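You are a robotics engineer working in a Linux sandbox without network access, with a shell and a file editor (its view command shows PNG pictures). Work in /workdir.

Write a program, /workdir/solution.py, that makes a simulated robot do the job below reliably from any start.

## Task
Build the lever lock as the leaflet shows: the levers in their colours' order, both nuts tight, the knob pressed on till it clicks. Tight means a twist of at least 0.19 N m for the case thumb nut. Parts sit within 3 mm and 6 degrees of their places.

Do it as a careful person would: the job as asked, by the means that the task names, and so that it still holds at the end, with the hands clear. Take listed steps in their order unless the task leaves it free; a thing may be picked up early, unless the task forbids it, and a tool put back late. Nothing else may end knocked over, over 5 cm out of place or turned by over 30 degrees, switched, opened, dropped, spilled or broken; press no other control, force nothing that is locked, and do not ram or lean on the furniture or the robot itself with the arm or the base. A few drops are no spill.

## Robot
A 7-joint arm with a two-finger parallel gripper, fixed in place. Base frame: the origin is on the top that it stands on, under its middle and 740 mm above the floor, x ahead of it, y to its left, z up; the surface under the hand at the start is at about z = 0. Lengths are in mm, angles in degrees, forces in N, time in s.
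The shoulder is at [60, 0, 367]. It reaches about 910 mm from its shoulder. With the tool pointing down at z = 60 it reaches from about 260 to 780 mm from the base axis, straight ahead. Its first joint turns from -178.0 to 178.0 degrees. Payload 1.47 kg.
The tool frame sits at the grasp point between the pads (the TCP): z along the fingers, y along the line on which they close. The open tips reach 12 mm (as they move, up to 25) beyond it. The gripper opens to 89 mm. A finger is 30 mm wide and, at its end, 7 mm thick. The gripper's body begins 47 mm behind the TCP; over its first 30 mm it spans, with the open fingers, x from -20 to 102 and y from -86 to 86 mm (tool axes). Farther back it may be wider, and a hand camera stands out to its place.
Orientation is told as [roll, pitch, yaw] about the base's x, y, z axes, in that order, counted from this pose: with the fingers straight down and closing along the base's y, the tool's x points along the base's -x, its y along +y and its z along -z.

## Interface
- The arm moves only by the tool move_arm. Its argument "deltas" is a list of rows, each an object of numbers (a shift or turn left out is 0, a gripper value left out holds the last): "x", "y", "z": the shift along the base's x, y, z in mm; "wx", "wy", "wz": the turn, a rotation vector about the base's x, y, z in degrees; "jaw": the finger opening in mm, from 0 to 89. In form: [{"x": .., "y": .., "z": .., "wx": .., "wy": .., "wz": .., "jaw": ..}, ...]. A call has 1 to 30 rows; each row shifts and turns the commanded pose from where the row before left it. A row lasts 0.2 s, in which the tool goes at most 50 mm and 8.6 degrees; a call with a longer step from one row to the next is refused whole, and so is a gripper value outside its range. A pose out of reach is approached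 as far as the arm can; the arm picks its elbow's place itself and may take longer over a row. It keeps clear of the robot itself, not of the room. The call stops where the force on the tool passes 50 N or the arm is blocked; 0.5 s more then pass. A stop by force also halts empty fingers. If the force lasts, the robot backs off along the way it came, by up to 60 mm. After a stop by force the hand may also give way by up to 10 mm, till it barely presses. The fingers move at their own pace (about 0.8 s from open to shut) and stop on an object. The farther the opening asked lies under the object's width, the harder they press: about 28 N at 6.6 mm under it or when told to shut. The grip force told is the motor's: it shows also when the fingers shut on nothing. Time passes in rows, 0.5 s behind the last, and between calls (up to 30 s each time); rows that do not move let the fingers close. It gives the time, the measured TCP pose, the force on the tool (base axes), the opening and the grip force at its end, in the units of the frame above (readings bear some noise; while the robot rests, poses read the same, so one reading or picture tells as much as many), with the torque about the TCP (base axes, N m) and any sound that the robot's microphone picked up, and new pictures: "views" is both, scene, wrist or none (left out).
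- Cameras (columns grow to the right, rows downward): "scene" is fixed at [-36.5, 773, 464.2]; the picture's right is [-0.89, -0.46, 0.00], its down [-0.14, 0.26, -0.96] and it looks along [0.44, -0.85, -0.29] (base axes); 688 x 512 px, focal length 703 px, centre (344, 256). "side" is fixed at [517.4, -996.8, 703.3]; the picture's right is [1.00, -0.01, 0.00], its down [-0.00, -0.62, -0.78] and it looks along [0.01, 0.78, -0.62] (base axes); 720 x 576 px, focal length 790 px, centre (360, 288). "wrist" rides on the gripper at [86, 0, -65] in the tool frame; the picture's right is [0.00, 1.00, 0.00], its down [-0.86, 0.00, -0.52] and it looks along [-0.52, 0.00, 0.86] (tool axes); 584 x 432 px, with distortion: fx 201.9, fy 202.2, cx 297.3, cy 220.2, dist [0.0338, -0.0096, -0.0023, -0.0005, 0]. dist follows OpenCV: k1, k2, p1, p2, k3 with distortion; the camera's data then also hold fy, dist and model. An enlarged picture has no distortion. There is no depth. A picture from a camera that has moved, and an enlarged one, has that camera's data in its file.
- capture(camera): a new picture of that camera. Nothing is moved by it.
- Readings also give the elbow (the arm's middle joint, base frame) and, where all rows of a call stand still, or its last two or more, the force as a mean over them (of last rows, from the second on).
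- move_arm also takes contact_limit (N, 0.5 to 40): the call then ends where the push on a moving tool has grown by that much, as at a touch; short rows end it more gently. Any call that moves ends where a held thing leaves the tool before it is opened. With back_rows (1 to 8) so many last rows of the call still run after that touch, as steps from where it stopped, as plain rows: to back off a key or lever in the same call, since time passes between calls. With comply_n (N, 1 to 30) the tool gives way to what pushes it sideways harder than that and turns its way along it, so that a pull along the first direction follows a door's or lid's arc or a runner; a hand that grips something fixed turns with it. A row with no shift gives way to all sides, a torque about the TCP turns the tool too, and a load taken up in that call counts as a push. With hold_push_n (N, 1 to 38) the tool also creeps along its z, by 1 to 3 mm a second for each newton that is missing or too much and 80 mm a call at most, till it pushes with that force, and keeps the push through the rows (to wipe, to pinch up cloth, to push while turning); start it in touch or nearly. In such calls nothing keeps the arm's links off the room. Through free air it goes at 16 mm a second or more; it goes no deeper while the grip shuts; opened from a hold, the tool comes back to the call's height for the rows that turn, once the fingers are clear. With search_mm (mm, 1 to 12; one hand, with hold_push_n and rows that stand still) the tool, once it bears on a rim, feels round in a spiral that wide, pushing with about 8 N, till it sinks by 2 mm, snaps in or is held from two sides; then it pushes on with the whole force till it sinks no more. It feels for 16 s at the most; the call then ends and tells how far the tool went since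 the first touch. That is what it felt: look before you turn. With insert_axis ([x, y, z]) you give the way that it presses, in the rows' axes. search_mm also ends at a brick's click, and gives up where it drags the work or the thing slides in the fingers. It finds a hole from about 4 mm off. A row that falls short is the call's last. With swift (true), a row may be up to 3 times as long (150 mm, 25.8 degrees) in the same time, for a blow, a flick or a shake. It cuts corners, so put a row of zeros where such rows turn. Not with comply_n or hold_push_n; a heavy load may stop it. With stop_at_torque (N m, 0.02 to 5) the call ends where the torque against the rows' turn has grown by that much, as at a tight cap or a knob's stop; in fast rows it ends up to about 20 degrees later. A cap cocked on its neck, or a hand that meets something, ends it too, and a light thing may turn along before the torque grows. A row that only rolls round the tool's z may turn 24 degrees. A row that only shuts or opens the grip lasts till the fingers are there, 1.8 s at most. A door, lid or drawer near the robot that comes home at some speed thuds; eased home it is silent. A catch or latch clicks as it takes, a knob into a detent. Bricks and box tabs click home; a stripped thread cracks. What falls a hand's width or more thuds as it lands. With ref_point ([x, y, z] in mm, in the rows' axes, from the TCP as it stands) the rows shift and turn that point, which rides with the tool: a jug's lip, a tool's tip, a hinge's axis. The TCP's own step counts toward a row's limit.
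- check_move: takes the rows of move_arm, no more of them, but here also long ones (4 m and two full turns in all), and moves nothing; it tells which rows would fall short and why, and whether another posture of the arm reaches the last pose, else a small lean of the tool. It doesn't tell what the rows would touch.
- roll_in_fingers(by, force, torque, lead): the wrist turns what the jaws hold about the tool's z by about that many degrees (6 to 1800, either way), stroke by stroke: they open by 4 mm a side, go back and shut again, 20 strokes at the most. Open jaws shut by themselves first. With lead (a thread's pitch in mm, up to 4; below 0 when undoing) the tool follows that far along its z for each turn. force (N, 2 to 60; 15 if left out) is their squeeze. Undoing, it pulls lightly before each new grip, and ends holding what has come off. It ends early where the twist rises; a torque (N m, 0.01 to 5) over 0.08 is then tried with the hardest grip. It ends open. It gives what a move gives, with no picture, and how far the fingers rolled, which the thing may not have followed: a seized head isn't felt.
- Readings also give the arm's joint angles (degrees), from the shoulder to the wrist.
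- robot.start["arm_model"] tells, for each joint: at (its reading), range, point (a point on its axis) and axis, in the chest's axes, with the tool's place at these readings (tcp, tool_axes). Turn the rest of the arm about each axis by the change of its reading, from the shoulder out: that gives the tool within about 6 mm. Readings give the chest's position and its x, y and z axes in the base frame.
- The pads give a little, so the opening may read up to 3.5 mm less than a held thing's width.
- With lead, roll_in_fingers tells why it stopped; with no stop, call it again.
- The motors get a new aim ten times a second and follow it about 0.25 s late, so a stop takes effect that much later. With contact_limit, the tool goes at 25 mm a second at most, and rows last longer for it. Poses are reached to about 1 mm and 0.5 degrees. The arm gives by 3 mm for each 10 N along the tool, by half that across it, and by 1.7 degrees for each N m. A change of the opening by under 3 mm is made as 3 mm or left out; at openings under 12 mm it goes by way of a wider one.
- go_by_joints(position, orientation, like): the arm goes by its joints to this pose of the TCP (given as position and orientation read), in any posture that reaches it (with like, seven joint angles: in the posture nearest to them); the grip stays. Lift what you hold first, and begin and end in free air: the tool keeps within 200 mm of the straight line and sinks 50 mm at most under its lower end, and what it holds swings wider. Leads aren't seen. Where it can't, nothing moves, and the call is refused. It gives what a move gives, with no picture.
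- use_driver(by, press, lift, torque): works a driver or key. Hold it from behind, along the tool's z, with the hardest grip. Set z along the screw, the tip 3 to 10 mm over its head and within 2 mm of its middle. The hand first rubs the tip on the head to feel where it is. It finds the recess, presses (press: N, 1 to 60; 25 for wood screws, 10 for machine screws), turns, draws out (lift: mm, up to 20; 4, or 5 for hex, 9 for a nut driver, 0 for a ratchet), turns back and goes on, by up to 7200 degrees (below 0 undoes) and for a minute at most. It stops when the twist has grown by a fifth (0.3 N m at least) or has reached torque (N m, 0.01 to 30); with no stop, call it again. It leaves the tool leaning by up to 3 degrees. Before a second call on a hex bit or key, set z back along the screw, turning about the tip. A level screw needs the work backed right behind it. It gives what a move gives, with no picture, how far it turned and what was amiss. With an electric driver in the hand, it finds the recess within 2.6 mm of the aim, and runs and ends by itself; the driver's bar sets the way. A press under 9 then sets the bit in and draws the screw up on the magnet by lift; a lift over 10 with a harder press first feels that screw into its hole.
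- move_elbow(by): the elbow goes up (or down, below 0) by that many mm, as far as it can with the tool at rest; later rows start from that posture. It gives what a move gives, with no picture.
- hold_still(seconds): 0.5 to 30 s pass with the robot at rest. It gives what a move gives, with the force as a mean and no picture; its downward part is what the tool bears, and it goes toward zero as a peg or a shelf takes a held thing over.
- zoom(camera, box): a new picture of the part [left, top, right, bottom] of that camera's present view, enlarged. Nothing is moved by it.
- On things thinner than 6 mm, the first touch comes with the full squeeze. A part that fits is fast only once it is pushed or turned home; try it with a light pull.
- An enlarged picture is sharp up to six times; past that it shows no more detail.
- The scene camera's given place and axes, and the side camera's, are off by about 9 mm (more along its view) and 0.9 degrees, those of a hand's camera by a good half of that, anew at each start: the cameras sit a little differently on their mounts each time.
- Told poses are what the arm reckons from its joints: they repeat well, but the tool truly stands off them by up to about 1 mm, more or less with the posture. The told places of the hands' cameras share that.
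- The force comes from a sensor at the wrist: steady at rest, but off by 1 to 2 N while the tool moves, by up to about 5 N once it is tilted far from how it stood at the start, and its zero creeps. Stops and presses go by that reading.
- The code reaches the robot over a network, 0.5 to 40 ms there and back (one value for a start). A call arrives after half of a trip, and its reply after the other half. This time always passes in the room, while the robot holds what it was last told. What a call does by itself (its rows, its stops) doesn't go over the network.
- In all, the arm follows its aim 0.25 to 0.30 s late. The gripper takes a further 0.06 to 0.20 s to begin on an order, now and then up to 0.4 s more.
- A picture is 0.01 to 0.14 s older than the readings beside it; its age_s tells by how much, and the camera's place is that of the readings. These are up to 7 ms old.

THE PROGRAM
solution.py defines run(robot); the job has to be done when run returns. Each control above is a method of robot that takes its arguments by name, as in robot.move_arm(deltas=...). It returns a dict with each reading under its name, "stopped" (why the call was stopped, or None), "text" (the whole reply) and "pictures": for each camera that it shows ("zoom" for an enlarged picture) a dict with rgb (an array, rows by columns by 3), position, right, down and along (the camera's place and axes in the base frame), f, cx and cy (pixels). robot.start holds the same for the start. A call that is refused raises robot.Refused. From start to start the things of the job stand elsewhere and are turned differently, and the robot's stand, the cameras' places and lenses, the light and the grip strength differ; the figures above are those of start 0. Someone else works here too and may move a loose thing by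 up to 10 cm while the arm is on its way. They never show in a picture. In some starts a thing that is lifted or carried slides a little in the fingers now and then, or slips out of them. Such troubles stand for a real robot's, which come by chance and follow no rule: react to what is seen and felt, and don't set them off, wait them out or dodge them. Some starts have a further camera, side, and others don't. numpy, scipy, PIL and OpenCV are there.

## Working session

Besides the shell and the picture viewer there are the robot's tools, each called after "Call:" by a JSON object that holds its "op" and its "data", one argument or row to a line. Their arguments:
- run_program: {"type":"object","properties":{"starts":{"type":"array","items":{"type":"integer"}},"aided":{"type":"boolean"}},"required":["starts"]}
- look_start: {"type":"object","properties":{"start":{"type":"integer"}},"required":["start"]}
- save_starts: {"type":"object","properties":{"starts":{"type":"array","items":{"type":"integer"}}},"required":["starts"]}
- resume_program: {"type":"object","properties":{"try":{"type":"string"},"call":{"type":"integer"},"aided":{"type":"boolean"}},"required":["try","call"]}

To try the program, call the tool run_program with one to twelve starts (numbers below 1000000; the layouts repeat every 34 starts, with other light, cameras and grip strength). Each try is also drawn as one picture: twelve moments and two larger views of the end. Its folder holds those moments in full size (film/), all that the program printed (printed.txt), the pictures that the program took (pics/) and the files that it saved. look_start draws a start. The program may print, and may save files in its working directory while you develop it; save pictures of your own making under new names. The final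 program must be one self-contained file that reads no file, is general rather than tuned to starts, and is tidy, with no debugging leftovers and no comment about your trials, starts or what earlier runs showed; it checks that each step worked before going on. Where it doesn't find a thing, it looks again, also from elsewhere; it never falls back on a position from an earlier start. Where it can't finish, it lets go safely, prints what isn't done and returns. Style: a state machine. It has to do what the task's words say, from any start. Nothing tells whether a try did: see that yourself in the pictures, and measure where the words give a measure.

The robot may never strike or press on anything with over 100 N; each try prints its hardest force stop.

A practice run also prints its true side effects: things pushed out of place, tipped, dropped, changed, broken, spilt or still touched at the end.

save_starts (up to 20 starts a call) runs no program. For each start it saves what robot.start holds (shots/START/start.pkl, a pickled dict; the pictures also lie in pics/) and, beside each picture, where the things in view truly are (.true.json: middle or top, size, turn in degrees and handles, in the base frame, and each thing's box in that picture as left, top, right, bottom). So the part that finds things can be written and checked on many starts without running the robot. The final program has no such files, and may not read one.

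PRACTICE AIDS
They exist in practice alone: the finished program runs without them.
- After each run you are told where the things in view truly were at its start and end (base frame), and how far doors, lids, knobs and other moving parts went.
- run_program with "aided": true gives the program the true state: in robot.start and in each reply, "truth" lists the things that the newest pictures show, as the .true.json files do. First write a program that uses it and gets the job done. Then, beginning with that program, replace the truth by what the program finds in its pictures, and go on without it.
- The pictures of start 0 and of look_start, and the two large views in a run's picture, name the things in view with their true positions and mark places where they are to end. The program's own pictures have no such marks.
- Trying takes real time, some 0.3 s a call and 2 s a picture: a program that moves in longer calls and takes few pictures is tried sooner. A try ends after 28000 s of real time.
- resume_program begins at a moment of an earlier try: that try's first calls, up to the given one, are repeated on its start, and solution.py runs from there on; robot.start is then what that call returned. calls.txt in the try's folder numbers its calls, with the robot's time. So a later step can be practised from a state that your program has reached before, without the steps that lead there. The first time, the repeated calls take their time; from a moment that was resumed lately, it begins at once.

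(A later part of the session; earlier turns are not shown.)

```bash
cd /workdir; cat src/g_find.py src/i_work.py
```

```text
# ----------------------------------------------------------------------------------------- finding things

BINS = 8                    # edge directions told apart in the coarse search
SURE, LIKELY = 0.5, 0.4     # the scores from which a part counts as seen: from afar, and from close by
FAINT = 0.25                # the score under which a fit means nothing
SHAKES = np.kron(np.diag([4, 4, 5, 14, 14, 20]), [[1], [-1]])      # steps that may lead out of a poor fit
ANY_WAY_UP = tuple(unit([up for up in lattice(*[(-1, 0, 1)] * 3) if up.any()]))


class Relief:
    """The evidence for level edges at any height over a patch of the table, fused from several viewpoints."""
    CELL, LAYER, BORDER = 1.5, 3.0, 70

    def __init__(self, stations, low, high, frame):
        self.frame, self.low = frame, np.array(low, float) - self.BORDER * self.CELL
        self.size = ((np.array(high) - low) / self.CELL).astype(int) + 2 * self.BORDER
        self.grounds = [self.ground(views) for views in stations]
        self.layers = {}

    def ground(self, views):
        """A station's edges as they fall on the table, by direction, and where it saw the table."""
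        half = self.CELL / 2
        plane = self.frame @ shift(*self.low - half / 2) @ np.diag([half, half, 1, 1])
        maps, seen = np.zeros((BINS, *self.size), np.float32), np.zeros(self.size, np.float32)
        for view in views:
            free = cv2.erode(view.spread(view.unscreened, plane, 2 * self.size), np.ones((3, 3)))
            y, x, width, height = (np.array(cv2.boundingRect(free)) + 1) // 2
            if min(width, height) < 8:
                continue
            fine = np.s_[2 * x:2 * (x + height - 1), 2 * y:2 * (y + width - 1)]
            coarse = np.s_[x:x + height - 1, y:y + width - 1]
            rgb, claimed = (view.spread(image, plane @ shift(2 * x, 2 * y), free[fine].shape)
                            for image in (cv2.GaussianBlur(view.rgb, (0, 0), 0.6), view.claimed))
            gy, gx = slopes_of(rgb, 0.5)
            new = free[fine] * (1 - claimed)
            xx, xy, yy = (np.einsum("ijk,ijk->ij", a, b) * new for a, b in ((gx, gx), (gx, gy), (gy, gy)))
            for number, angle in enumerate(np.arange(BINS) * np.pi / BINS):
                c, s = float(np.cos(angle)), float(np.sin(angle))
                across = np.abs(c * c * xx + 2 * c * s * xy + s * s * yy)
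                strength = np.maximum(np.sqrt(across) - 1.2 * np.sqrt(np.abs(xx + yy - across)) - 1, 0)
                strength = cv2.dilate(strength / (strength + 10), np.ones((3, 3)))
                strength = cv2.GaussianBlur(strength, (0, 0), 1.2)[::2, ::2]
                maps[number][coarse] = np.maximum(maps[number][coarse], strength)
            seen[coarse] = np.maximum(seen[coarse], free[fine][::2, ::2])
        maps = [m - 0.7 * cv2.blur(m, (9, 9)) for m in maps]
        return undo(self.frame, views[0].eye), [np.uint8(100 * m + 100.5) for m in maps + [seen]]

    def layer(self, number):
        if number not in self.layers:
            total = np.full((BINS + 1, *self.size), -100 * len(self.grounds), np.int16)
            for eye, maps in self.grounds:
                scale = eye[2] / (eye[2] - number * self.LAYER)
                x, y = (eye[:2] - self.low) / self.CELL * (1 - scale)
                total += [cv2.warpAffine(m, np.array([[scale, 0, y], [0, scale, x]]), m.shape[::-1], borderValue=100,
                                         flags=cv2.INTER_LINEAR | cv2.WARP_INVERSE_MAP) for m in maps]
            shares = np.float32(150 / np.maximum(total[BINS], min(150, 100 * len(self.grounds))))
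            self.layers[number] = np.int8(total[:BINS] * shares)
        return self.layers[number]

    def matches(self, shape, up, levels):
        """How well a shape's outline from above matches at each spot as it rests one way up; and in which pose."""
        width, height = self.size - 2 * self.BORDER
        best, poses = np.zeros((width, height), np.int32), []
        pose = aligning(up + 1e-4 * EY, EZ) @ shift(*-shape.middle)
        pose = shift(z=-apply(pose, shape.hull)[:, 2].min()) @ pose
        points, along, weight = shape.contour(undo(pose, 2000 * EZ))
        weight = evened(weight, along @ pose[:3, :3].T)
        chosen = np.searchsorted(np.cumsum(weight), (np.arange(64) + 0.5) / 64 * weight.sum())
        points, along = apply(pose, points[chosen]), along[chosen] @ pose[:3, :3].T
        for yaw in span(0, 360, min(30, np.degrees(3.5 / norm(points[:, :2]).max())))[:-1]:
            cells = np.int32(np.round(apply(turn(z=yaw), points)[:, :2] / self.CELL)) + self.BORDER
            bins = np.int32(np.round((heading(along.T) + yaw + 90) / 180 * BINS)) % BINS
            for level in levels:
                layers = np.int32(np.round((points[:, 2] + level) / self.LAYER))
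                score = np.zeros((width, height), np.int16)
                for (x, y), number, direction in zip(np.clip(cells, 0, 2 * self.BORDER), layers, bins):
                    score += self.layer(number)[direction, x:x + width, y:y + height]
                np.maximum(best, (np.int32(score) << 14) + len(poses), out=best)
                poses.append(shift(z=level) @ turn(z=yaw) @ pose)
        return best, poses

    def search(self, shape, ups, levels, count, rivals=3):
        """For each of the spots where a shape matches best, its best poses with different ways up."""
        maps, poses = zip(*(self.matches(shape, up, levels) for up in ups))
        maps, radius = np.array(maps), int(max(0.4 * shape.radius, 9) / self.CELL)
        for _ in range(count):
            peak = np.unravel_index(maps.argmax(), maps.shape)[1:]
            corner = np.maximum(np.array(peak) - radius, 0)
            near = maps[:, corner[0]:peak[0] + radius + 1, corner[1]:peak[1] + radius + 1]
            found = []
            for way in np.argsort(-near.max((1, 2)))[:rivals]:
                cell = corner + np.unravel_index(near[way].argmax(), near[way].shape)
                place = self.low + (cell + self.BORDER) * self.CELL
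                found.append(self.frame @ shift(*place) @ poses[way][near[way].max() % (1 << 14)])
            near[:] = 0
            yield found


def showing(stations, body):
    """Of each station, the fewest views that show all that it saw of a body."""
    views = []
    for station in stations:
        shown = np.array([view.shows(view.project(body.hull)) for view in station])
        for _ in range(2):
            best = shown.sum(1).argmax()
            if shown[best].mean() > 0.1:
                views.append(station[best])
                shown &= ~shown[best]
    return views


def at_rest(body):
    """The pose in which a body comes to lie if it is let go on a level top."""
    up = body.pose[:3, :3] @ body.shape.settled(body.pose[2, :3])
    pose = nudged(body.pose, np.r_[0, 0, 0, rotation_vector(aligning(up, EZ))], body.middle)
    return shift(z=body.hull[:, 2].min() - apply(pose, body.shape.hull)[:, 2].min()) @ pose


def strongest(fits):
    """The fit that the pictures bear out best; of two equal scores, the one from more edges counts for more."""
    return max(fits, key=lambda fit: fit.score * np.sqrt(fit.seen))


def best_fit(kind, guesses, views, others, kit, slack):
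    """The best fit of a part near any of the guesses or their look-alikes; it favours one that lies flat."""
    terrain = Terrain(kit, others, apply(guesses[0], kind.shape.middle), kind.shape.radius + 45, 1.5)

    def fitted(pose, reach, spread=(3, 3, 3, 10, 10, 10)):
        fit = refine(Body(kind.shape, pose), views, others, spread, reach=reach, slack=slack, most=450)
        skin = apply(fit.pose, kind.shape.skin)
        sunk = (ground(kit, skin[:, 0], skin[:, 1], 2) - skin[:, 2]).max()
        afloat = -terrain.lifts([np.eye(4)], skin)[0, 3]
        wedged = 60 * max(map(Body(kind.shape, fit.pose).overlap, others))
        return fit._replace(score=fit.score * np.exp(-max(sunk - 1, afloat - 1, wedged - 1, 0) / (50 * slack)))

    fit = strongest([fitted(guess, 3.0) for guess in guesses])
    for step in SHAKES:
        if 0.2 < fit.score < SURE:
            fit = strongest([fit, fitted(nudged(fit.pose, step, apply(fit.pose, kind.shape.middle)), 5.0)])
    fit = strongest([fit] + [fitted(fit.pose @ like, 2.0) for like in kind.likes])
    up = min(kind.rests, key=lambda up: angle_between(up, fit.pose[2, :3]))
    if np.abs(up).max() < 1 or angle_between(up, fit.pose[2, :3]) > 8:
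        return fit
    upright = rotation_vector(aligning(fit.pose[:3, :3] @ up, EZ))
    flat = nudged(fit.pose, np.r_[0, 0, 0, upright], apply(fit.pose, kind.shape.middle))
    foot = apply(flat, kind.shape.hull)[:, 2].min() - kit[2, 3]
    level = min((0, MAT_TOP, *(home[2, 3] for home in kind.homes)), key=lambda level: abs(level - foot))
    if abs(level - foot) > 4:
        return fit
    flat = fitted(shift(z=level - foot) @ flat, 2.5, (3, 3, 0.3, 0.15, 0.15, 10))
    return flat if flat.score > fit.score - 0.04 else fit


def sight_parts(parts, stations, fixed, kit, area, rigour):
    """The fits of these parts' kinds that the views offer, the best first.

    With rigour 0 the parts are taken to lie on the table or the mat, with 1 also on other things, with 2 in any way.
    """
    sightings, sure = [], []
    views = [view for station in stations for view in station]

    def note(kind, fit):
        sightings.append((kind, fit))
        body = Body(kind.shape, fit.pose)
        if fit.score > SURE + 0.05 and not any(body.clashes(other) for other in fixed + sure):
            sure.append(body)
            for view in views:
                view.claim([body])

    def missing(kind):
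        return wanted[kind] - sum(body.shape is kind.shape for body in sure)

    for view in views:
        view.claim([Body(BARE_MAT, kit), *fixed])
    wanted = Counter(part.kind for part in parts)
    for kind in wanted:
        known = [part.pose for part in parts if part.kind is kind and part.pose is not None]
        for pose in [kit @ home for home in kind.homes] + known:
            body = Body(kind.shape, pose)
            fit = refine(body, showing(stations, body), fixed, (1, 1, 0.3, 0.2, 0.2, 3), reach=2, slack=0.3, most=450)
            note(kind, fit._replace(score=1.2 * fit.score))
    relief = Relief(stations, *area, kit)
    for kind in filter(missing, wanted):
        levels = (0, MAT_TOP, *{home[2, 3] for home in kind.homes}) + (rigour > 0) * (22, FLOOR, 42, 52, WALL_TOP + 4)
        spots = relief.search(kind.shape, kind.rests + (rigour > 1) * ANY_WAY_UP, levels, 50, 3 + rigour)
        free = ([pose for pose in poses if max(map(Body(kind.shape, pose).overlap, fixed + sure)) < 0.03 + 0.1 * rigour]
                for poses in spots)
        for number, poses in enumerate(islice(filter(None, free), 10 + 5 * rigour)):
            if missing(kind) > 0 or number < 2:
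                note(kind, best_fit(kind, poses, showing(stations, Body(kind.shape, poses[0])), fixed + sure, kit, 0.3))
    return sorted((pair for pair in sightings if pair[1].score > FAINT), key=lambda pair: -pair[1].score)


def paint_of(pose, views):
    """The shares of red, green and blue in the colour at a lever's round end."""
    spots = apply(pose, lattice(span(8, 19, 1), span(-6, 6, 1), (3,)))
    colours = [sample(view.rgb, view.project(spots)[None])[0] for view in views
               if view.shows(view.project(spots)).all() and not view.screens.hide(spots, view.eye).any()]
    colour = np.median(np.vstack(colours + [np.ones(3)]), axis=0) + 1
    return colour / colour.sum()


def colour_of(pose, views):
    paint = paint_of(pose, views)
    return min(PAINTS, key=lambda name: norm(paint - PAINTS[name]))


def sort_levers(levers, stations):
    """Deals the poses found for levers out among the levers by their colours."""
    poses = [lever.pose for lever in levers if lever.pose is not None]
    seen = np.reshape([paint_of(pose, showing(stations, Body(LEVER.shape, pose))) for pose in poses], (-1, 1, 3))
    wanted = np.reshape([PAINTS[lever.name.split()[0]] for lever in levers], (-1, 3))
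    for lever in levers:
        lever.pose = None
    for found, number in zip(*linear_sum_assignment(np.square(seen - wanted).sum(2))):
        levers[number].pose = poses[found]


def fit_in_hand(guess, view, others, tool):
    """Fits a held part: where it is expected, or else where it may have slid to between the pads."""
    def fitted(poses, spread, reach):
        return [refine(Body(guess.shape, pose), [view], others, spread, tool, reach) for pose in poses]

    fit, = fitted([guess.pose], (0.4, 0.5, 0.3, 1, 1, 2), 1.4)
    slid = strongest(fitted([guess.pose, raised(guess.pose, -4)], (2, 0.5, 2, 1, 6, 3), 3))
    if max(fit.score, slid.score) < LIKELY:
        pads = tool @ shift(z=15)
        poses = [raised(pads @ turn(0, swing, spin) @ inverse(pads) @ guess.pose, -fall)
                 for swing, spin, fall in lattice(range(-45, 46, 15), (-20, 0, 20), (0, 7, 14))]
        slid = strongest([slid] + fitted(poses, (4, 2, 4, 3, 10, 10), 5))
    return slid if slid.score > fit.score + 0.06 else fit


def fit_in_seat(seated, views, others):
    """Fits a part that has been let go at its seat: there, or else held up above it."""
    fit = refine(seated, views, others, (0.6, 0.6, 0.3, 0.5, 0.5, 3), reach=1.5)
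    high = [refine(Body(seated.shape, shift(z=height) @ seated.pose), views, others, (1, 1, 2, 5, 5, 4), reach=3)
            for height in (0, 3, 6, 10)]
    high = max([fit] + [f for f in high if f.pose[2, 3] > seated.pose[2, 3] - 0.8], key=lambda fit: fit.score)
    return high if high.score > fit.score + 0.06 else fit


def calibrated(eyes, cases):
    """The camera's true mount and the kit's pose, from the case's poses as seen from the told camera poses."""
    corners = lattice((-75, 100), (-58, 58), (45,))
    seen = [undo(eye, apply(case, corners)) for eye, case in zip(eyes, cases)]
    first = shift(*cases[0][:2, 3]) @ turn(z=heading(cases[0][:3, 0]))

    def poses(x):
        return shift(*x[:3]) @ turn(*x[3:6]), first @ shift(*x[6:9]) @ turn(*x[9:])

    def misses(x):
        mount, kit = poses(x)
        rows = [(apply(eye @ mount, points) - apply(kit, corners)).ravel() / 0.5 for eye, points in zip(eyes, seen)]
        return np.r_[np.concatenate(rows), x / (8, 8, 8, 1, 1, 1, 99, 99, 0.3, 0.03, 0.03, 99)]

    result = least_squares(misses, np.zeros(12), loss="soft_l1")
    return *poses(result.x), 0.5 * np.median(np.abs(result.fun))


# ---------------------------------------------------------------------------------- moving and looking about

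HEADROOM = 58       # nothing that may have been moved unseen stands higher than this


class Failure(Exception):
    """A step did not work."""


def over(pose, terrain, points):
    """A pose raised till the points are well clear of all that is below."""
    return raised(pose, max(terrain.lifts([pose], points)[0, -1] + 10, 0))


def route(start, goal, terrain, points):
    """Poses that lead up from start, round the shoulder at a safe height, and down to the goal."""
    a, b = polar(start), polar(goal)
    length = max(norm(goal[:3, 3] - start[:3, 3]), 2.4 * norm((b - a)[3:]))
    legs = int(np.clip(length / 70, 1, 8))
    steps = 1 + int(length / 12 / legs)
    way = np.linspace(a, b, legs * steps + 1)
    rise = terrain.lifts([from_polar(*at) for at in way], points)[:, -1] + 10
    safe = maximum_filter1d(np.where(rise > 0, way[:, 2] + rise, 0), 2 * steps + 1)[::steps]
    way = way[::steps]
    way[:, 2] = np.maximum(way[:, 2], np.minimum(np.maximum.accumulate(safe), np.maximum.accumulate(safe[::-1])[::-1]))
    return [from_polar(*at) for at in way] + [goal]


class Worker:
    """Travels and looks, clear of everything that is known to stand around."""

    def __init__(self, robot):
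        self.arm = Arm(robot)
        self.kit = None
        self.parts = parts_list()
        self.part = None            # the part in work
        self.held = None            # its pose in the tool's frame while the fingers hold it
        self.held_width = 0.0

    def bodies(self, without=None):
        fixed = [] if self.kit is None else [Body(CASE, self.kit), Body(HOLDERS, self.kit)]
        return fixed + [part.body for part in self.parts if part is not without and part.pose is not None]

    def overall(self, without=None):
        terrain = Terrain(self.kit, self.bodies(without if self.held is None else self.part), 400 * EX, 900, 2.0)
        terrain.heights[1:-1, 1:-1] = np.maximum(terrain.heights[1:-1, 1:-1], HEADROOM - 10)
        return terrain

    def outline(self, opening=0, held=None):
        """Points on the hand and on what it holds, in the tool's frame."""
        points, held = hand_points(round(opening or self.arm.opening)), self.held if held is None else held
        return points if held is None else np.vstack([points, apply(held, self.part.kind.shape.skin)])

    def travel(self, goal, then=(), jaw=None):
        """Goes to a pose in free air if the arm can, and can then go on through further poses."""
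        arm, terrain = self.arm, self.overall()
        points = self.outline() if self.held is not None else mitten_points(round(max(arm.opening, jaw or 0)))
        if arm.flipped and self.held is None:
            spot = from_polar(heading(apply(self.kit, (-60, -200, 0)) - SHOULDER), HANDY, 240, 0)
            arm.move(*route(raised(arm.aim, max(240 - arm.aim[2, 3], 0)), spot, terrain, points))
            arm.go_by_joints(spot)
        path = route(arm.aim, goal, terrain, points)
        if self.held is None and not arm.chain.solve(path[1:] + list(then))[1].all():
            return False
        arm.raise_elbow(0.5)
        if not arm.can_follow(path + list(then)):
            arm.raise_elbow(0.03)
            if not arm.can_follow(path + list(then)):
                return False
        if not arm.move(*path, jaw=jaw, rest=2, stride=48 if self.held is None else 30):
            self.check_grip()
            raise Failure("the arm was stopped on its way")
        return True

    def rise(self):
        """Goes straight up till the hand is clear of everything."""
        self.grope(over(self.arm.aim, self.overall(), self.outline(WIDE_OPEN)), 25, 5)

    def viewpoints(self, point, distance):
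        """Tool poses that the arm can take to look at a point, and their lines of sight."""
        poses, sights = [], []
        for roll, lean, slant in lattice(range(-135, 136, 45), (-16, 0, 18, 36), np.radians((10, 26))):
            axes = from_polar(heading(point - SHOULDER), 0, 0, roll, 0, -lean)[:3, :3]
            sights.append(axes @ (-np.sin(slant), 0, np.cos(slant)))
            poses.append(rigid(axes, point - distance * sights[-1] - axes @ CAMERA[:3, 3]))
        poses, sights = np.array(poses), np.array(sights)
        joints, good = self.arm.chain.solve(poses)
        good &= (joints[:, 5] > 12) & (self.overall().room(poses, mitten_points(WIDE_OPEN), 10) >= 10)
        return poses[good], sights[good]

    def face(self, point, distances, preference):
        """Goes to the viewpoint that the preference, a cost of its polar pose and line of sight, likes best."""
        options, roll = [], polar(self.arm.aim)[3]
        for distance in distances:
            options += [(preference(polar(pose), sight) + abs(polar(pose)[3] - roll) / 20 + distance / 4, pose, sight)
                        for pose, sight in zip(*self.viewpoints(point, distance))]
        for _, pose, sight in sorted(options, key=lambda option: option[0])[:6]:
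            if self.travel(pose, jaw=WIDE_OPEN):
                return sight
        return None

    def overview(self, point, tile, aside=0):
        """Four views that together show the table around a point, from above it or a little aside."""
        def preference(at, sight):
            return angle_between(sight, -EZ) + (380 - at[2]) / 3

        if self.face(point + aside, (230 + tile, 190 + tile), preference) is None:
            return []
        across, along = unit(self.arm.tool[:3, 1] * (1, 1, 0)), unit(np.cross(self.arm.tool[:3, 1], EZ))
        return [self.arm.zoom(point + 1.35 * tile * a * across + tile * b * along, 1.1 * tile)
                for a, b in lattice((-1, 1), (-1, 1))]

    def close_ups(self, body, count, margin):
        """Close views of a body from several sides."""
        views, sights = [], []

        def preference(at, sight):
            apart = min([angle_between(sight, other) for other in sights] + [45])
            return max(angle_between(sight, -EZ), 25) - 2 * apart

        for _ in range(count):
            sight = self.face(body.middle, (165, 200, 250), preference)
            if sight is not None:
                sights.append(sight)
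                views.append(self.arm.zoom(body.hull, margin))
        return views

    def examine(self, kind, pose, others, trusting=False):
        """Looks closely at the place where a part is thought to be; tells its best fit there and the views."""
        body = Body(kind.shape, pose)
        views = self.close_ups(body, 2, 16)
        if not views:
            return Fit(pose, 0.0, 0.0), views
        for view in () if trusting else views:
            view.claim([Body(BARE_MAT, self.kit), *others])
        place = undo(self.kit, body.middle)
        relief = Relief([[view] for view in views], place[:2] - 22, place[:2] + 22, self.kit)
        level = max(body.hull[:, 2].min() - self.kit[2, 3], 0)
        guesses = next(relief.search(kind.shape, kind.rests, (level,), 1, len(kind.rests)))
        fit = best_fit(kind, [pose] + guesses, views, others, self.kit, 0.2)
        return fit._replace(pose=kind.nearest(fit.pose, pose)), views

    def grope(self, goal, limit=3.0, stride=1.5):
        """A slow move that ends at a touch; tells whether it got to the goal."""
        arrived = self.arm.move(goal, stride=stride, swing=2, contact_limit=limit)
        self.check_grip()
        return arrived

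    def check_grip(self):
        if self.held is not None and (abs(self.arm.opening - self.held_width) > 4 or not self.holding()):
            self.held_width = self.arm.opening
            raise Failure(f"the {self.part.name} slipped")

    def holding(self):
        return self.held is not None and self.arm.opening > 1.5

    def check_hold(self):
        """Finds how the part sits in the fingers by now; tells whether that could be seen."""
        guess = Body(self.part.kind.shape, self.arm.tool @ self.held)
        fit = fit_in_hand(guess, self.arm.zoom(guess.hull, 8), self.bodies(self.part), self.arm.tool)
        if fit.score > FAINT:
            self.held = inverse(self.arm.tool) @ fit.pose
        return fit.score > FAINT

    def check_kit(self, point):
        """The kit's pose as it shows from where the hand is now. If it has been pushed, what is built goes along."""
        view, case = self.arm.zoom(point, 50), Body(CASE, self.kit)
        others = self.bodies(self.part)[2:]
        others.append(self.part.body if self.held is None else Body(self.part.kind.shape, self.arm.tool @ self.held))
        fit = refine(case, [view], others, (0.5, 0.5, 0.25, 0.03, 0.03, 0.08), reach=1.4, most=4000)
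        pushed = refine(case, [view], others, (4, 4, 0.25, 0.03, 0.03, 1.5), reach=6, most=4000)
        if pushed.score > max(fit.score + 0.08, 0.3):
            for part in self.parts:
                if part.done:
                    part.pose = pushed.pose @ inverse(self.kit) @ part.pose
            self.kit = pushed.pose
            return self.kit
        return fit.pose if fit.score > FAINT else self.kit
```

```bash
cd /workdir; cat src/h_plan.py
```

```text
# ------------------------------------------------------------------------------------------ planning holds

Grips = namedtuple("Grips", "poses costs width give")   # tool poses in a part's frame that share one orientation
Plan = namedtuple("Plan", "cost grip width give opening target seating")    # give: how much narrower it may turn out
PICK_SPARE, RELEASE_SPARE = 5, 2    # the least by which the fingers stand wider than the part
STEEPEST = 68                       # the most that the tool may lean
HANDY = 540                         # the distance from the shoulder at which it can lean every way
REGRIP = 2.5                        # the cost of putting a part down and taking it anew
UPS = np.unique(np.round([(turn(z=a) @ turn(y=b))[:3, 2] for a, b in lattice(span(0, 360, 7.5), span(0, 180, 7.5))], 6),
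                axis=0)             # the ways up that are tried for putting a part down


@lru_cache(1)
def grips_of(kind):
    """All the ways to hold a part, each with a cost that grows as the hold gets less sure."""
    families = []
    for handle in kind.handles:
        face = lattice(span(*handle.across, 1.5), span(*handle.up, 1))
        balance = undo(handle.frames[0], kind.shape.balance)[::2]
        places = lattice(span(handle.across[0] - 12, handle.across[1] + 12, 3),
                         handle.depths or np.arange(handle.up[1] - 2.3, handle.up[0] - 24, -2.0))
        for tilt in range(-180, 180, 10):
            axes = turn(y=-tilt) @ DOWN
            side, along = axes[:3:2, 0], axes[:3:2, 2]
            tips = places + (0, PAD * abs(along[0]))
            deep, off = (tips[:, None] - face) @ along, (face - tips[:, None]) @ side
            patch = (deep > 1.5) & (deep < 28) & (np.abs(off) < PAD - 2.5)
            share = patch / np.maximum(patch.sum(1, keepdims=True), 1)
            middle = share @ face
            spread = np.sum(share * norm(face - middle[:, None]), 1)
            costs = ((2 + kind.mass * norm(middle - balance) / 700) / (spread + 2) + np.abs(np.sum(share * off, 1)) / 25
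                     + 4 / np.clip((deep * patch).max(1), 1, 14))
            kept = np.flatnonzero(patch.any(1))
            kept = kept[np.argsort(costs[kept])]
            poses = np.tile(axes, (len(kept), 1, 1))
            poses[:, :3:2, 3] = tips[kept] - along * tip_reach(handle.width)
            families += [Grips(frame @ poses @ hand, costs[kept], handle.width, 4)
                         for frame in handle.frames for hand in spins(180) if len(kept)]
    return families


def pinch(shape, grip):
    """What the pads meet of a part as they close: the place of its middle, its width and the hold's cost."""
    x, y, z = undo(grip, shape.skin).T
    inside = np.minimum(PAD - np.abs(x), -z)        # how far inside the pads' outline each point lies
    if (inside > 3).sum() < 20:
        return 0.0, 0.0, np.inf
    low, high = y[inside > 0].min(), y[inside > 0].max()
    slant = max(y[inside > 3].min() - low, high - y[inside > 3].max()) / 3
    left, right = (np.c_[x, z][(inside > 0) & (np.abs(y - side) < 0.7)] for side in (low, high))
    skew = KDTree(left).query(right)[0].min() / (high - low + 0.1)
    lever = norm((left.mean(0) + right.mean(0)) / 2 - undo(grip, shape.balance)[::2])
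    cost = 1 + 5 * slant + 4 * skew + lever / 12 + 4 / min(inside.max(), 12)
    return (low + high) / 2, high - low, cost if max(slant, skew) < 0.6 and 3 < high - low < 70 else np.inf


def pinches(part, terrain):
    """Ways to take a part as it lies by whatever of it the pads meet; it may turn as they close."""
    shape, families = part.kind.shape, []
    flattest = min(part.pose[:3, :3].T, key=lambda axis: abs(axis[2]))
    for yaw, tilt, aside in lattice(range(0, 360, 15), range(-45, 46, 15), range(-18, 19, 6)):
        tips = shift(*apply(part.pose, shape.balance)) @ turn(z=heading(flattest) + yaw) @ shift(aside, 0, -10)
        tips = tips @ turn(y=tilt) @ DOWN
        for settled in (False, True):
            middle, width, cost = pinch(shape, inverse(part.pose) @ tips)
            tool = tips @ shift(0, middle, -tip_reach(min(width, 70)))
            if not settled:
                hand = hand_points(round(min(width, 70) + PICK_SPARE))
                tips = shift(z=max(terrain.lifts([tool], hand)[0, 3] + 0.8, 0)) @ tips
        if np.isfinite(cost):
            families.append(Grips((inverse(part.pose) @ tool)[None], np.array([cost]), width, width - 2))
    return families


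def fits_between_fingers(shape, grips, width):
    """For each grip, whether nothing of the part but its handle is in the hand's way."""
    skin = shape.skin[::max(1, len(shape.skin) // 900)]
    local = np.abs((skin - grips[:, None, :3, 3]) @ grips[:, :3, :3] + (0, 0, 99))
    x, y, behind = local[..., 0], local[..., 1], tip_reach(width) + 99 - local[..., 2]
    finger = (x < PAD + 1) & (y > width / 2 + 0.6) & (y < width / 2 + 20) & (behind > -0.5)
    return ~(finger | ((behind > 50) & (x < 60))).any(1)


def slips_off(shape, pose, grip, width):
    """Whether the opened fingers can be drawn off a part without catching on it."""
    tools = [withdrawn(pose @ grip, distance) for distance in (15, 30, 45, 60)]
    return fits_between_fingers(shape, inverse(pose) @ tools, width + RELEASE_SPARE).all()


def sampled(shape, family, count):
    """Some of a family's grips, from the best to the worst."""
    kept = np.arange(0, len(family.poses), max(len(family.poses) // count, 1))
    kept = kept[fits_between_fingers(shape, family.poses[kept], family.width)]
    return family._replace(poses=family.poses[kept], costs=family.costs[kept])


def cheapest(options, count):
    return sorted((option for option in options if option[0] < 99), key=lambda option: option[0])[:count]


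def lean_cost(lean):
    return np.where(lean < STEEPEST, lean / 90 + (lean / 50) ** 2, np.inf)


@lru_cache(1)
def falls_of(shape):
    """For each way up in which a part may be let go: its foot's level, the way up it comes to lie in, the risk."""
    feet, apart = (shape.hull @ UPS.T).min(0), np.degrees(np.arccos(np.clip(UPS @ UPS.T, -1, 1)))
    heights = UPS @ shape.balance - feet
    rests = np.where(apart < 11, heights + 0.012 * apart, np.inf).argmin(1)
    for _ in range(6):
        rests = rests[rests]
    margins = np.where(apart[np.ix_(rests, rests)] > 35, apart, 180).min(1)
    risks = angle_between(UPS, UPS[rests]) / 15 + (heights - heights[rests]) / 6 + (15 / margins) ** 2
    return feet, rests, np.where(margins > 10, risks, np.inf)


def table_costs(shape, family):
    """What it costs to hold a part by each of these grips while it is on the table in each way up."""
    axes = family.poses[0][:3, :3]
    lowest = family.poses[:, :3, 3] @ UPS.T + (hand_hull(round(family.width + 6)) @ axes.T @ UPS.T).min(0)
    costs = lean_cost(angle_between(UPS, -axes[:, 2]) + 3) + 5 * np.abs(UPS @ axes[:, 1])
    return np.where(lowest > falls_of(shape)[0] + 0.4, np.float16(costs), np.inf)


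def drop_costs(terrain, tools, opening, drop):
    """What it costs to let go at each tool pose, for want of room or height."""
    lifts = np.maximum(terrain.lifts(tools, hand_points(round(opening))) + 0.4, 0)[:, 1:]
    return np.where(lifts <= drop, 0.5 / ROOMS[2:] + lifts / max(drop, 4), np.inf).min(1)


class Planner:
    """Finds a grip that serves both where a part lies and where it is to go."""

    def __init__(self, chain, kit, others, part):
        self.chain, self.kit, self.others, self.part, self.shape = chain, kit, others, part, part.kind.shape
        self.around, self.at_seat = (Terrain(kit, others, at) for at in (part.body.middle, (kit @ part.seat)[:3, 3]))
        self.families, self.picks = self.rated(grips_of(part.kind)), {}

    def strain(self, poses):
        """How awkward each tool pose is for the arm; without end where it is out of reach."""
        poses = np.reshape(poses, (-1, 4, 4))
        if not len(poses):
            return np.zeros(0)
        joints, reached = self.chain.solve(poses)
        cost = 0.4 * (joints[:, 6] / 150) ** 4 + np.maximum(15 - joints[:, 5], 0) / 8 + 0.3 * (joints[:, 3] < 42)
        return np.where(reached, cost + lean_cost(angle_between(poses[:, :3, 2], -EZ)), np.inf)

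    def rated(self, families):
        """The families of grips that the arm can take where the part lies, each with its strain."""
        fresh = [family for family in families if (self.part.pose @ family.poses[0])[2, 2] < -0.3]
        costs = self.strain([self.part.pose @ family.poses[0] for family in fresh])
        return [(cost, family) for cost, family in zip(costs, fresh) if np.isfinite(cost)]

    def pickable(self, family):
        """The grips of a family for which there is room where the part lies, and the openings for them."""
        if id(family.poses) not in self.picks:
            hand = hand_points(round(family.width + PICK_SPARE))
            kept = np.flatnonzero(self.around.room(self.part.pose @ family.poses, hand[::9]) >= 0)
            kept = kept[fits_between_fingers(self.shape, family.poses[kept], family.width)]
            kept = np.r_[kept[:110], kept[110::max(len(kept) // 110, 1)]]
            room = self.around.room(self.part.pose @ family.poses[kept], hand)
            kept, room = kept[room >= 0.5], room[room >= 0.5]
            self.picks[id(family.poses)] = (
                family._replace(poses=family.poses[kept], costs=family.costs[kept] + 0.8 / room),
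                family.width + PICK_SPARE + np.minimum(room, 6))
        return self.picks[id(family.poses)]

    def choose(self, options, terrain, seating):
        """The best plan among options of (cost so far, family of grips, the part's pose at the end)."""
        best, (spare, drop) = None, (RELEASE_SPARE, self.part.kind.drop) if seating else (6, 1)
        for cost, family, target in sorted(options, key=lambda option: option[0] + option[1].costs[0]):
            if not cost + family.costs[0] < (best.cost - 0.15 if best else 99):
                break
            grips, openings = self.pickable(family)
            totals = cost + grips.costs + drop_costs(terrain, target @ grips.poses, family.width + spare, drop)
            for index in np.argsort(totals)[:3]:
                if totals[index] < (best.cost if best else 99) and self.serves(grips.poses[index], family.width, target):
                    best = Plan(totals[index], grips.poses[index], *family[2:], openings[index], target, seating)
        return best

    def serves(self, grip, width, target):
        """Whether a grip has not failed before, and can be taken and left again at both ends."""
        ends = np.array([self.part.pose, target])
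        return (not any(np.allclose((ends[0] @ grip)[:3, :3], pose[:3, :3], atol=0.1) for pose in self.part.refused)
                and all(slips_off(self.shape, end, grip, width) for end in ends)
                and np.isfinite(self.strain(ends @ grip)).all())

    def seatings(self, families):
        """For each family, the part's poses in its seat to which the arm can bring it, with their costs."""
        kind, seat = self.part.kind, self.kit @ self.part.seat
        options = [(number, 0.3 * (other > 0 and not kind.proud), seat @ twin)
                   for number, family in enumerate(families) for other, twin in enumerate(kind.twins)
                   if (twin @ family.poses[0])[2, 2] < (-0.999 if kind is NUT else -0.37)]
        strains = self.strain([target @ families[number].poses[0] for number, _, target in options])
        found = [[] for _ in families]
        for (number, cost, target), strain in zip(options, strains):
            found[number].append((cost + 1.5 * strain, target))
        return [cheapest(options, 4) for options in found]

    def to_seat(self):
        seatings = self.seatings([family for _, family in self.families])
        return self.choose([(cost + more, family, target) for (cost, family), options in zip(self.families, seatings)
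                            for more, target in options], self.at_seat, True)

    @cached_property
    def falls(self):
        """The ways up that the part comes to lie in, and the costs of letting it go; what was tried costs more."""
        _, rests, risks = falls_of(self.shape)
        return rests, risks + REGRIP + sum(2.0 * (angle_between(UPS, up) < 14) for up in self.part.releases)

    @cached_property
    def prospects(self):
        """A grip of each family, and what it costs all the way to the seat to begin with it from each way up."""
        kind, (rests, risks) = self.part.kind, self.falls
        families = [family for family in (sampled(self.shape, full, 12) for full in grips_of(kind)) if len(family.poses)]
        seated = [np.min([cost + drop_costs(self.at_seat, target @ family.poses, family.width + RELEASE_SPARE, kind.drop)
                          for cost, target in options[:2]] + [np.full(len(family.poses), 40)], 0)
                  for family, options in zip(families, self.seatings(families))]
        tables, totals = [table_costs(self.shape, family) for family in families], np.full((1, len(UPS)), 40)
        for _ in range(4):
            onward = risks + totals.min(0)[rests]
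            totals = np.array([(table.T + family.costs + np.minimum(direct, (table + onward).min(1))).min(1)
                               for family, table, direct in zip(families, tables, seated)])
        return np.array([family.poses[0] for family in families]), np.minimum(totals, 50)

    def outlook(self, targets):
        """What it costs to go on after the part has been let go in each of these poses, all the same way up."""
        grips, totals = self.prospects
        number = (UPS @ targets[0][2, :3]).argmax()
        rest = self.falls[0][number]
        firsts = np.argsort(totals[:, rest])[:20]
        tools = np.array(targets)[:, None] @ aligning(UPS[rest], UPS[number]) @ grips[firsts]
        return (np.minimum(self.strain(tools).reshape(len(targets), -1), 20) + totals[firsts, rest]).min(1)

    def free_spots(self):
        """Places at a handy reach, flat and clear far enough around, and what stands there; the best first."""
        terrain = Terrain(self.kit, self.others, self.kit[:3, 3], 500, 2.0)
        uneven = cv2.morphologyEx(terrain.heights, cv2.MORPH_GRADIENT, np.ones((3, 3))) > 1
        tall = terrain.heights > MAT_TOP + 2
        spots = apply(self.kit, lattice(span(-280, 300, 10), span(-280, 110, 10), (0,)))
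        flat, clear = (2 * cv2.distanceTransform(np.uint8(~mask), cv2.DIST_L2, 3)[terrain.cells(spots)]
                       for mask in (uneven, tall))
        spots[:, 2] = terrain.heights[terrain.cells(spots)]
        off = np.abs(norm((spots - SHOULDER)[:, :2]) - HANDY)
        costs = (off / 60 + (off / 150) ** 4 + norm(spots - self.part.body.middle) / 300 + (spots[:, 2] < 5) * 0.5
                 + np.maximum(self.shape.radius + 60 - clear, 0) / 15 + 99 * (spots[:, 2] > MAT_TOP + 2)
                 + 12 * np.maximum(1 - flat / (self.shape.radius + 14), 0))
        for _ in range(3):
            spot = spots[costs.argmin()]
            costs[norm(spots - spot) < 60] = np.inf
            yield spot, Terrain(self.kit, self.others, spot)

    def placings(self, up, spot, terrain):
        """The poses on a spot, with one way up, in which the part has room, and what it costs to go on from them."""
        pose = aligning(up + 1e-6 * EY, EZ) @ shift(*-self.shape.middle)
        pose = shift(z=-apply(pose, self.shape.hull)[:, 2].min()) @ pose
        targets = np.array([shift(*spot) @ spin @ pose for spin in spins(30)])
        costs = self.outlook(targets)
        return [(cost, target) for cost, target, room in zip(costs, targets, terrain.room(targets, self.shape.skin, -1))
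                if room > 5]

    def parkings(self, pose, grip):
        """The poses in which the part may be put down as it hangs in the fingers; the best first."""
        for spot, terrain in self.free_spots():
            options = [(cost + self.strain(target @ grip)[0], target)
                       for cost, target in self.placings(pose[2, :3], spot, terrain)
                       if terrain.room([target @ grip], hand_points(WIDE_OPEN // 2), -3)[0] >= 0]
            yield from (target for _, target in cheapest(options, 4))

    def to_table(self, families, most_turn):
        """A plan that puts the part down on a free spot, so that the rest of its way gets easier."""
        (rests, risks), turns, options = self.falls, angle_between(UPS, self.part.pose[2, :3]), []
        onward = np.where(turns <= most_turn, self.prospects[1].min(0)[rests], 99)
        risks = risks + 2 * REGRIP * ((turns[rests] < 30) & (onward > 2 * REGRIP))      # no nearer to the right way up
        for cost, family in families:
            grips = self.pickable(family)[0]
            if len(grips.poses):
                costs = cost + risks + (table_costs(self.shape, grips).T + grips.costs).min(1)
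                options += [(costs[up] + onward[up], costs[up] - grips.costs.min(), family, up)
                            for up in np.argsort(costs + onward)[:4]]
        options = cheapest(options, 120)
        for spot, terrain in self.free_spots() if options else ():
            placings = {up: self.placings(UPS[up], spot, terrain) for up in {option[3] for option in options}}
            placed = [(cost + more, family, target) for _, cost, family, up in options for more, target in placings[up]]
            strains = self.strain([target @ family.poses[0] for _, family, target in placed])
            plan = self.choose([(cost + 0.5 * strain, *rest) for (cost, *rest), strain in zip(placed, strains)],
                               terrain, False)
            if plan:
                return plan
        return None

    def plan(self):
        """Straight to the seat if a good grip does for that; else by way of the table, if that is surer."""
        plans = [self.to_seat()]
        if not any(plan and plan.cost < 5.5 for plan in plans):
            plans.append(self.to_table(self.families, 180))
        if not any(plan and plan.cost < 14 for plan in plans):
            plans.append(self.to_table(self.rated(pinches(self.part, self.around)), 20))
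        return min(filter(None, plans), key=lambda plan: plan.cost, default=None)
```

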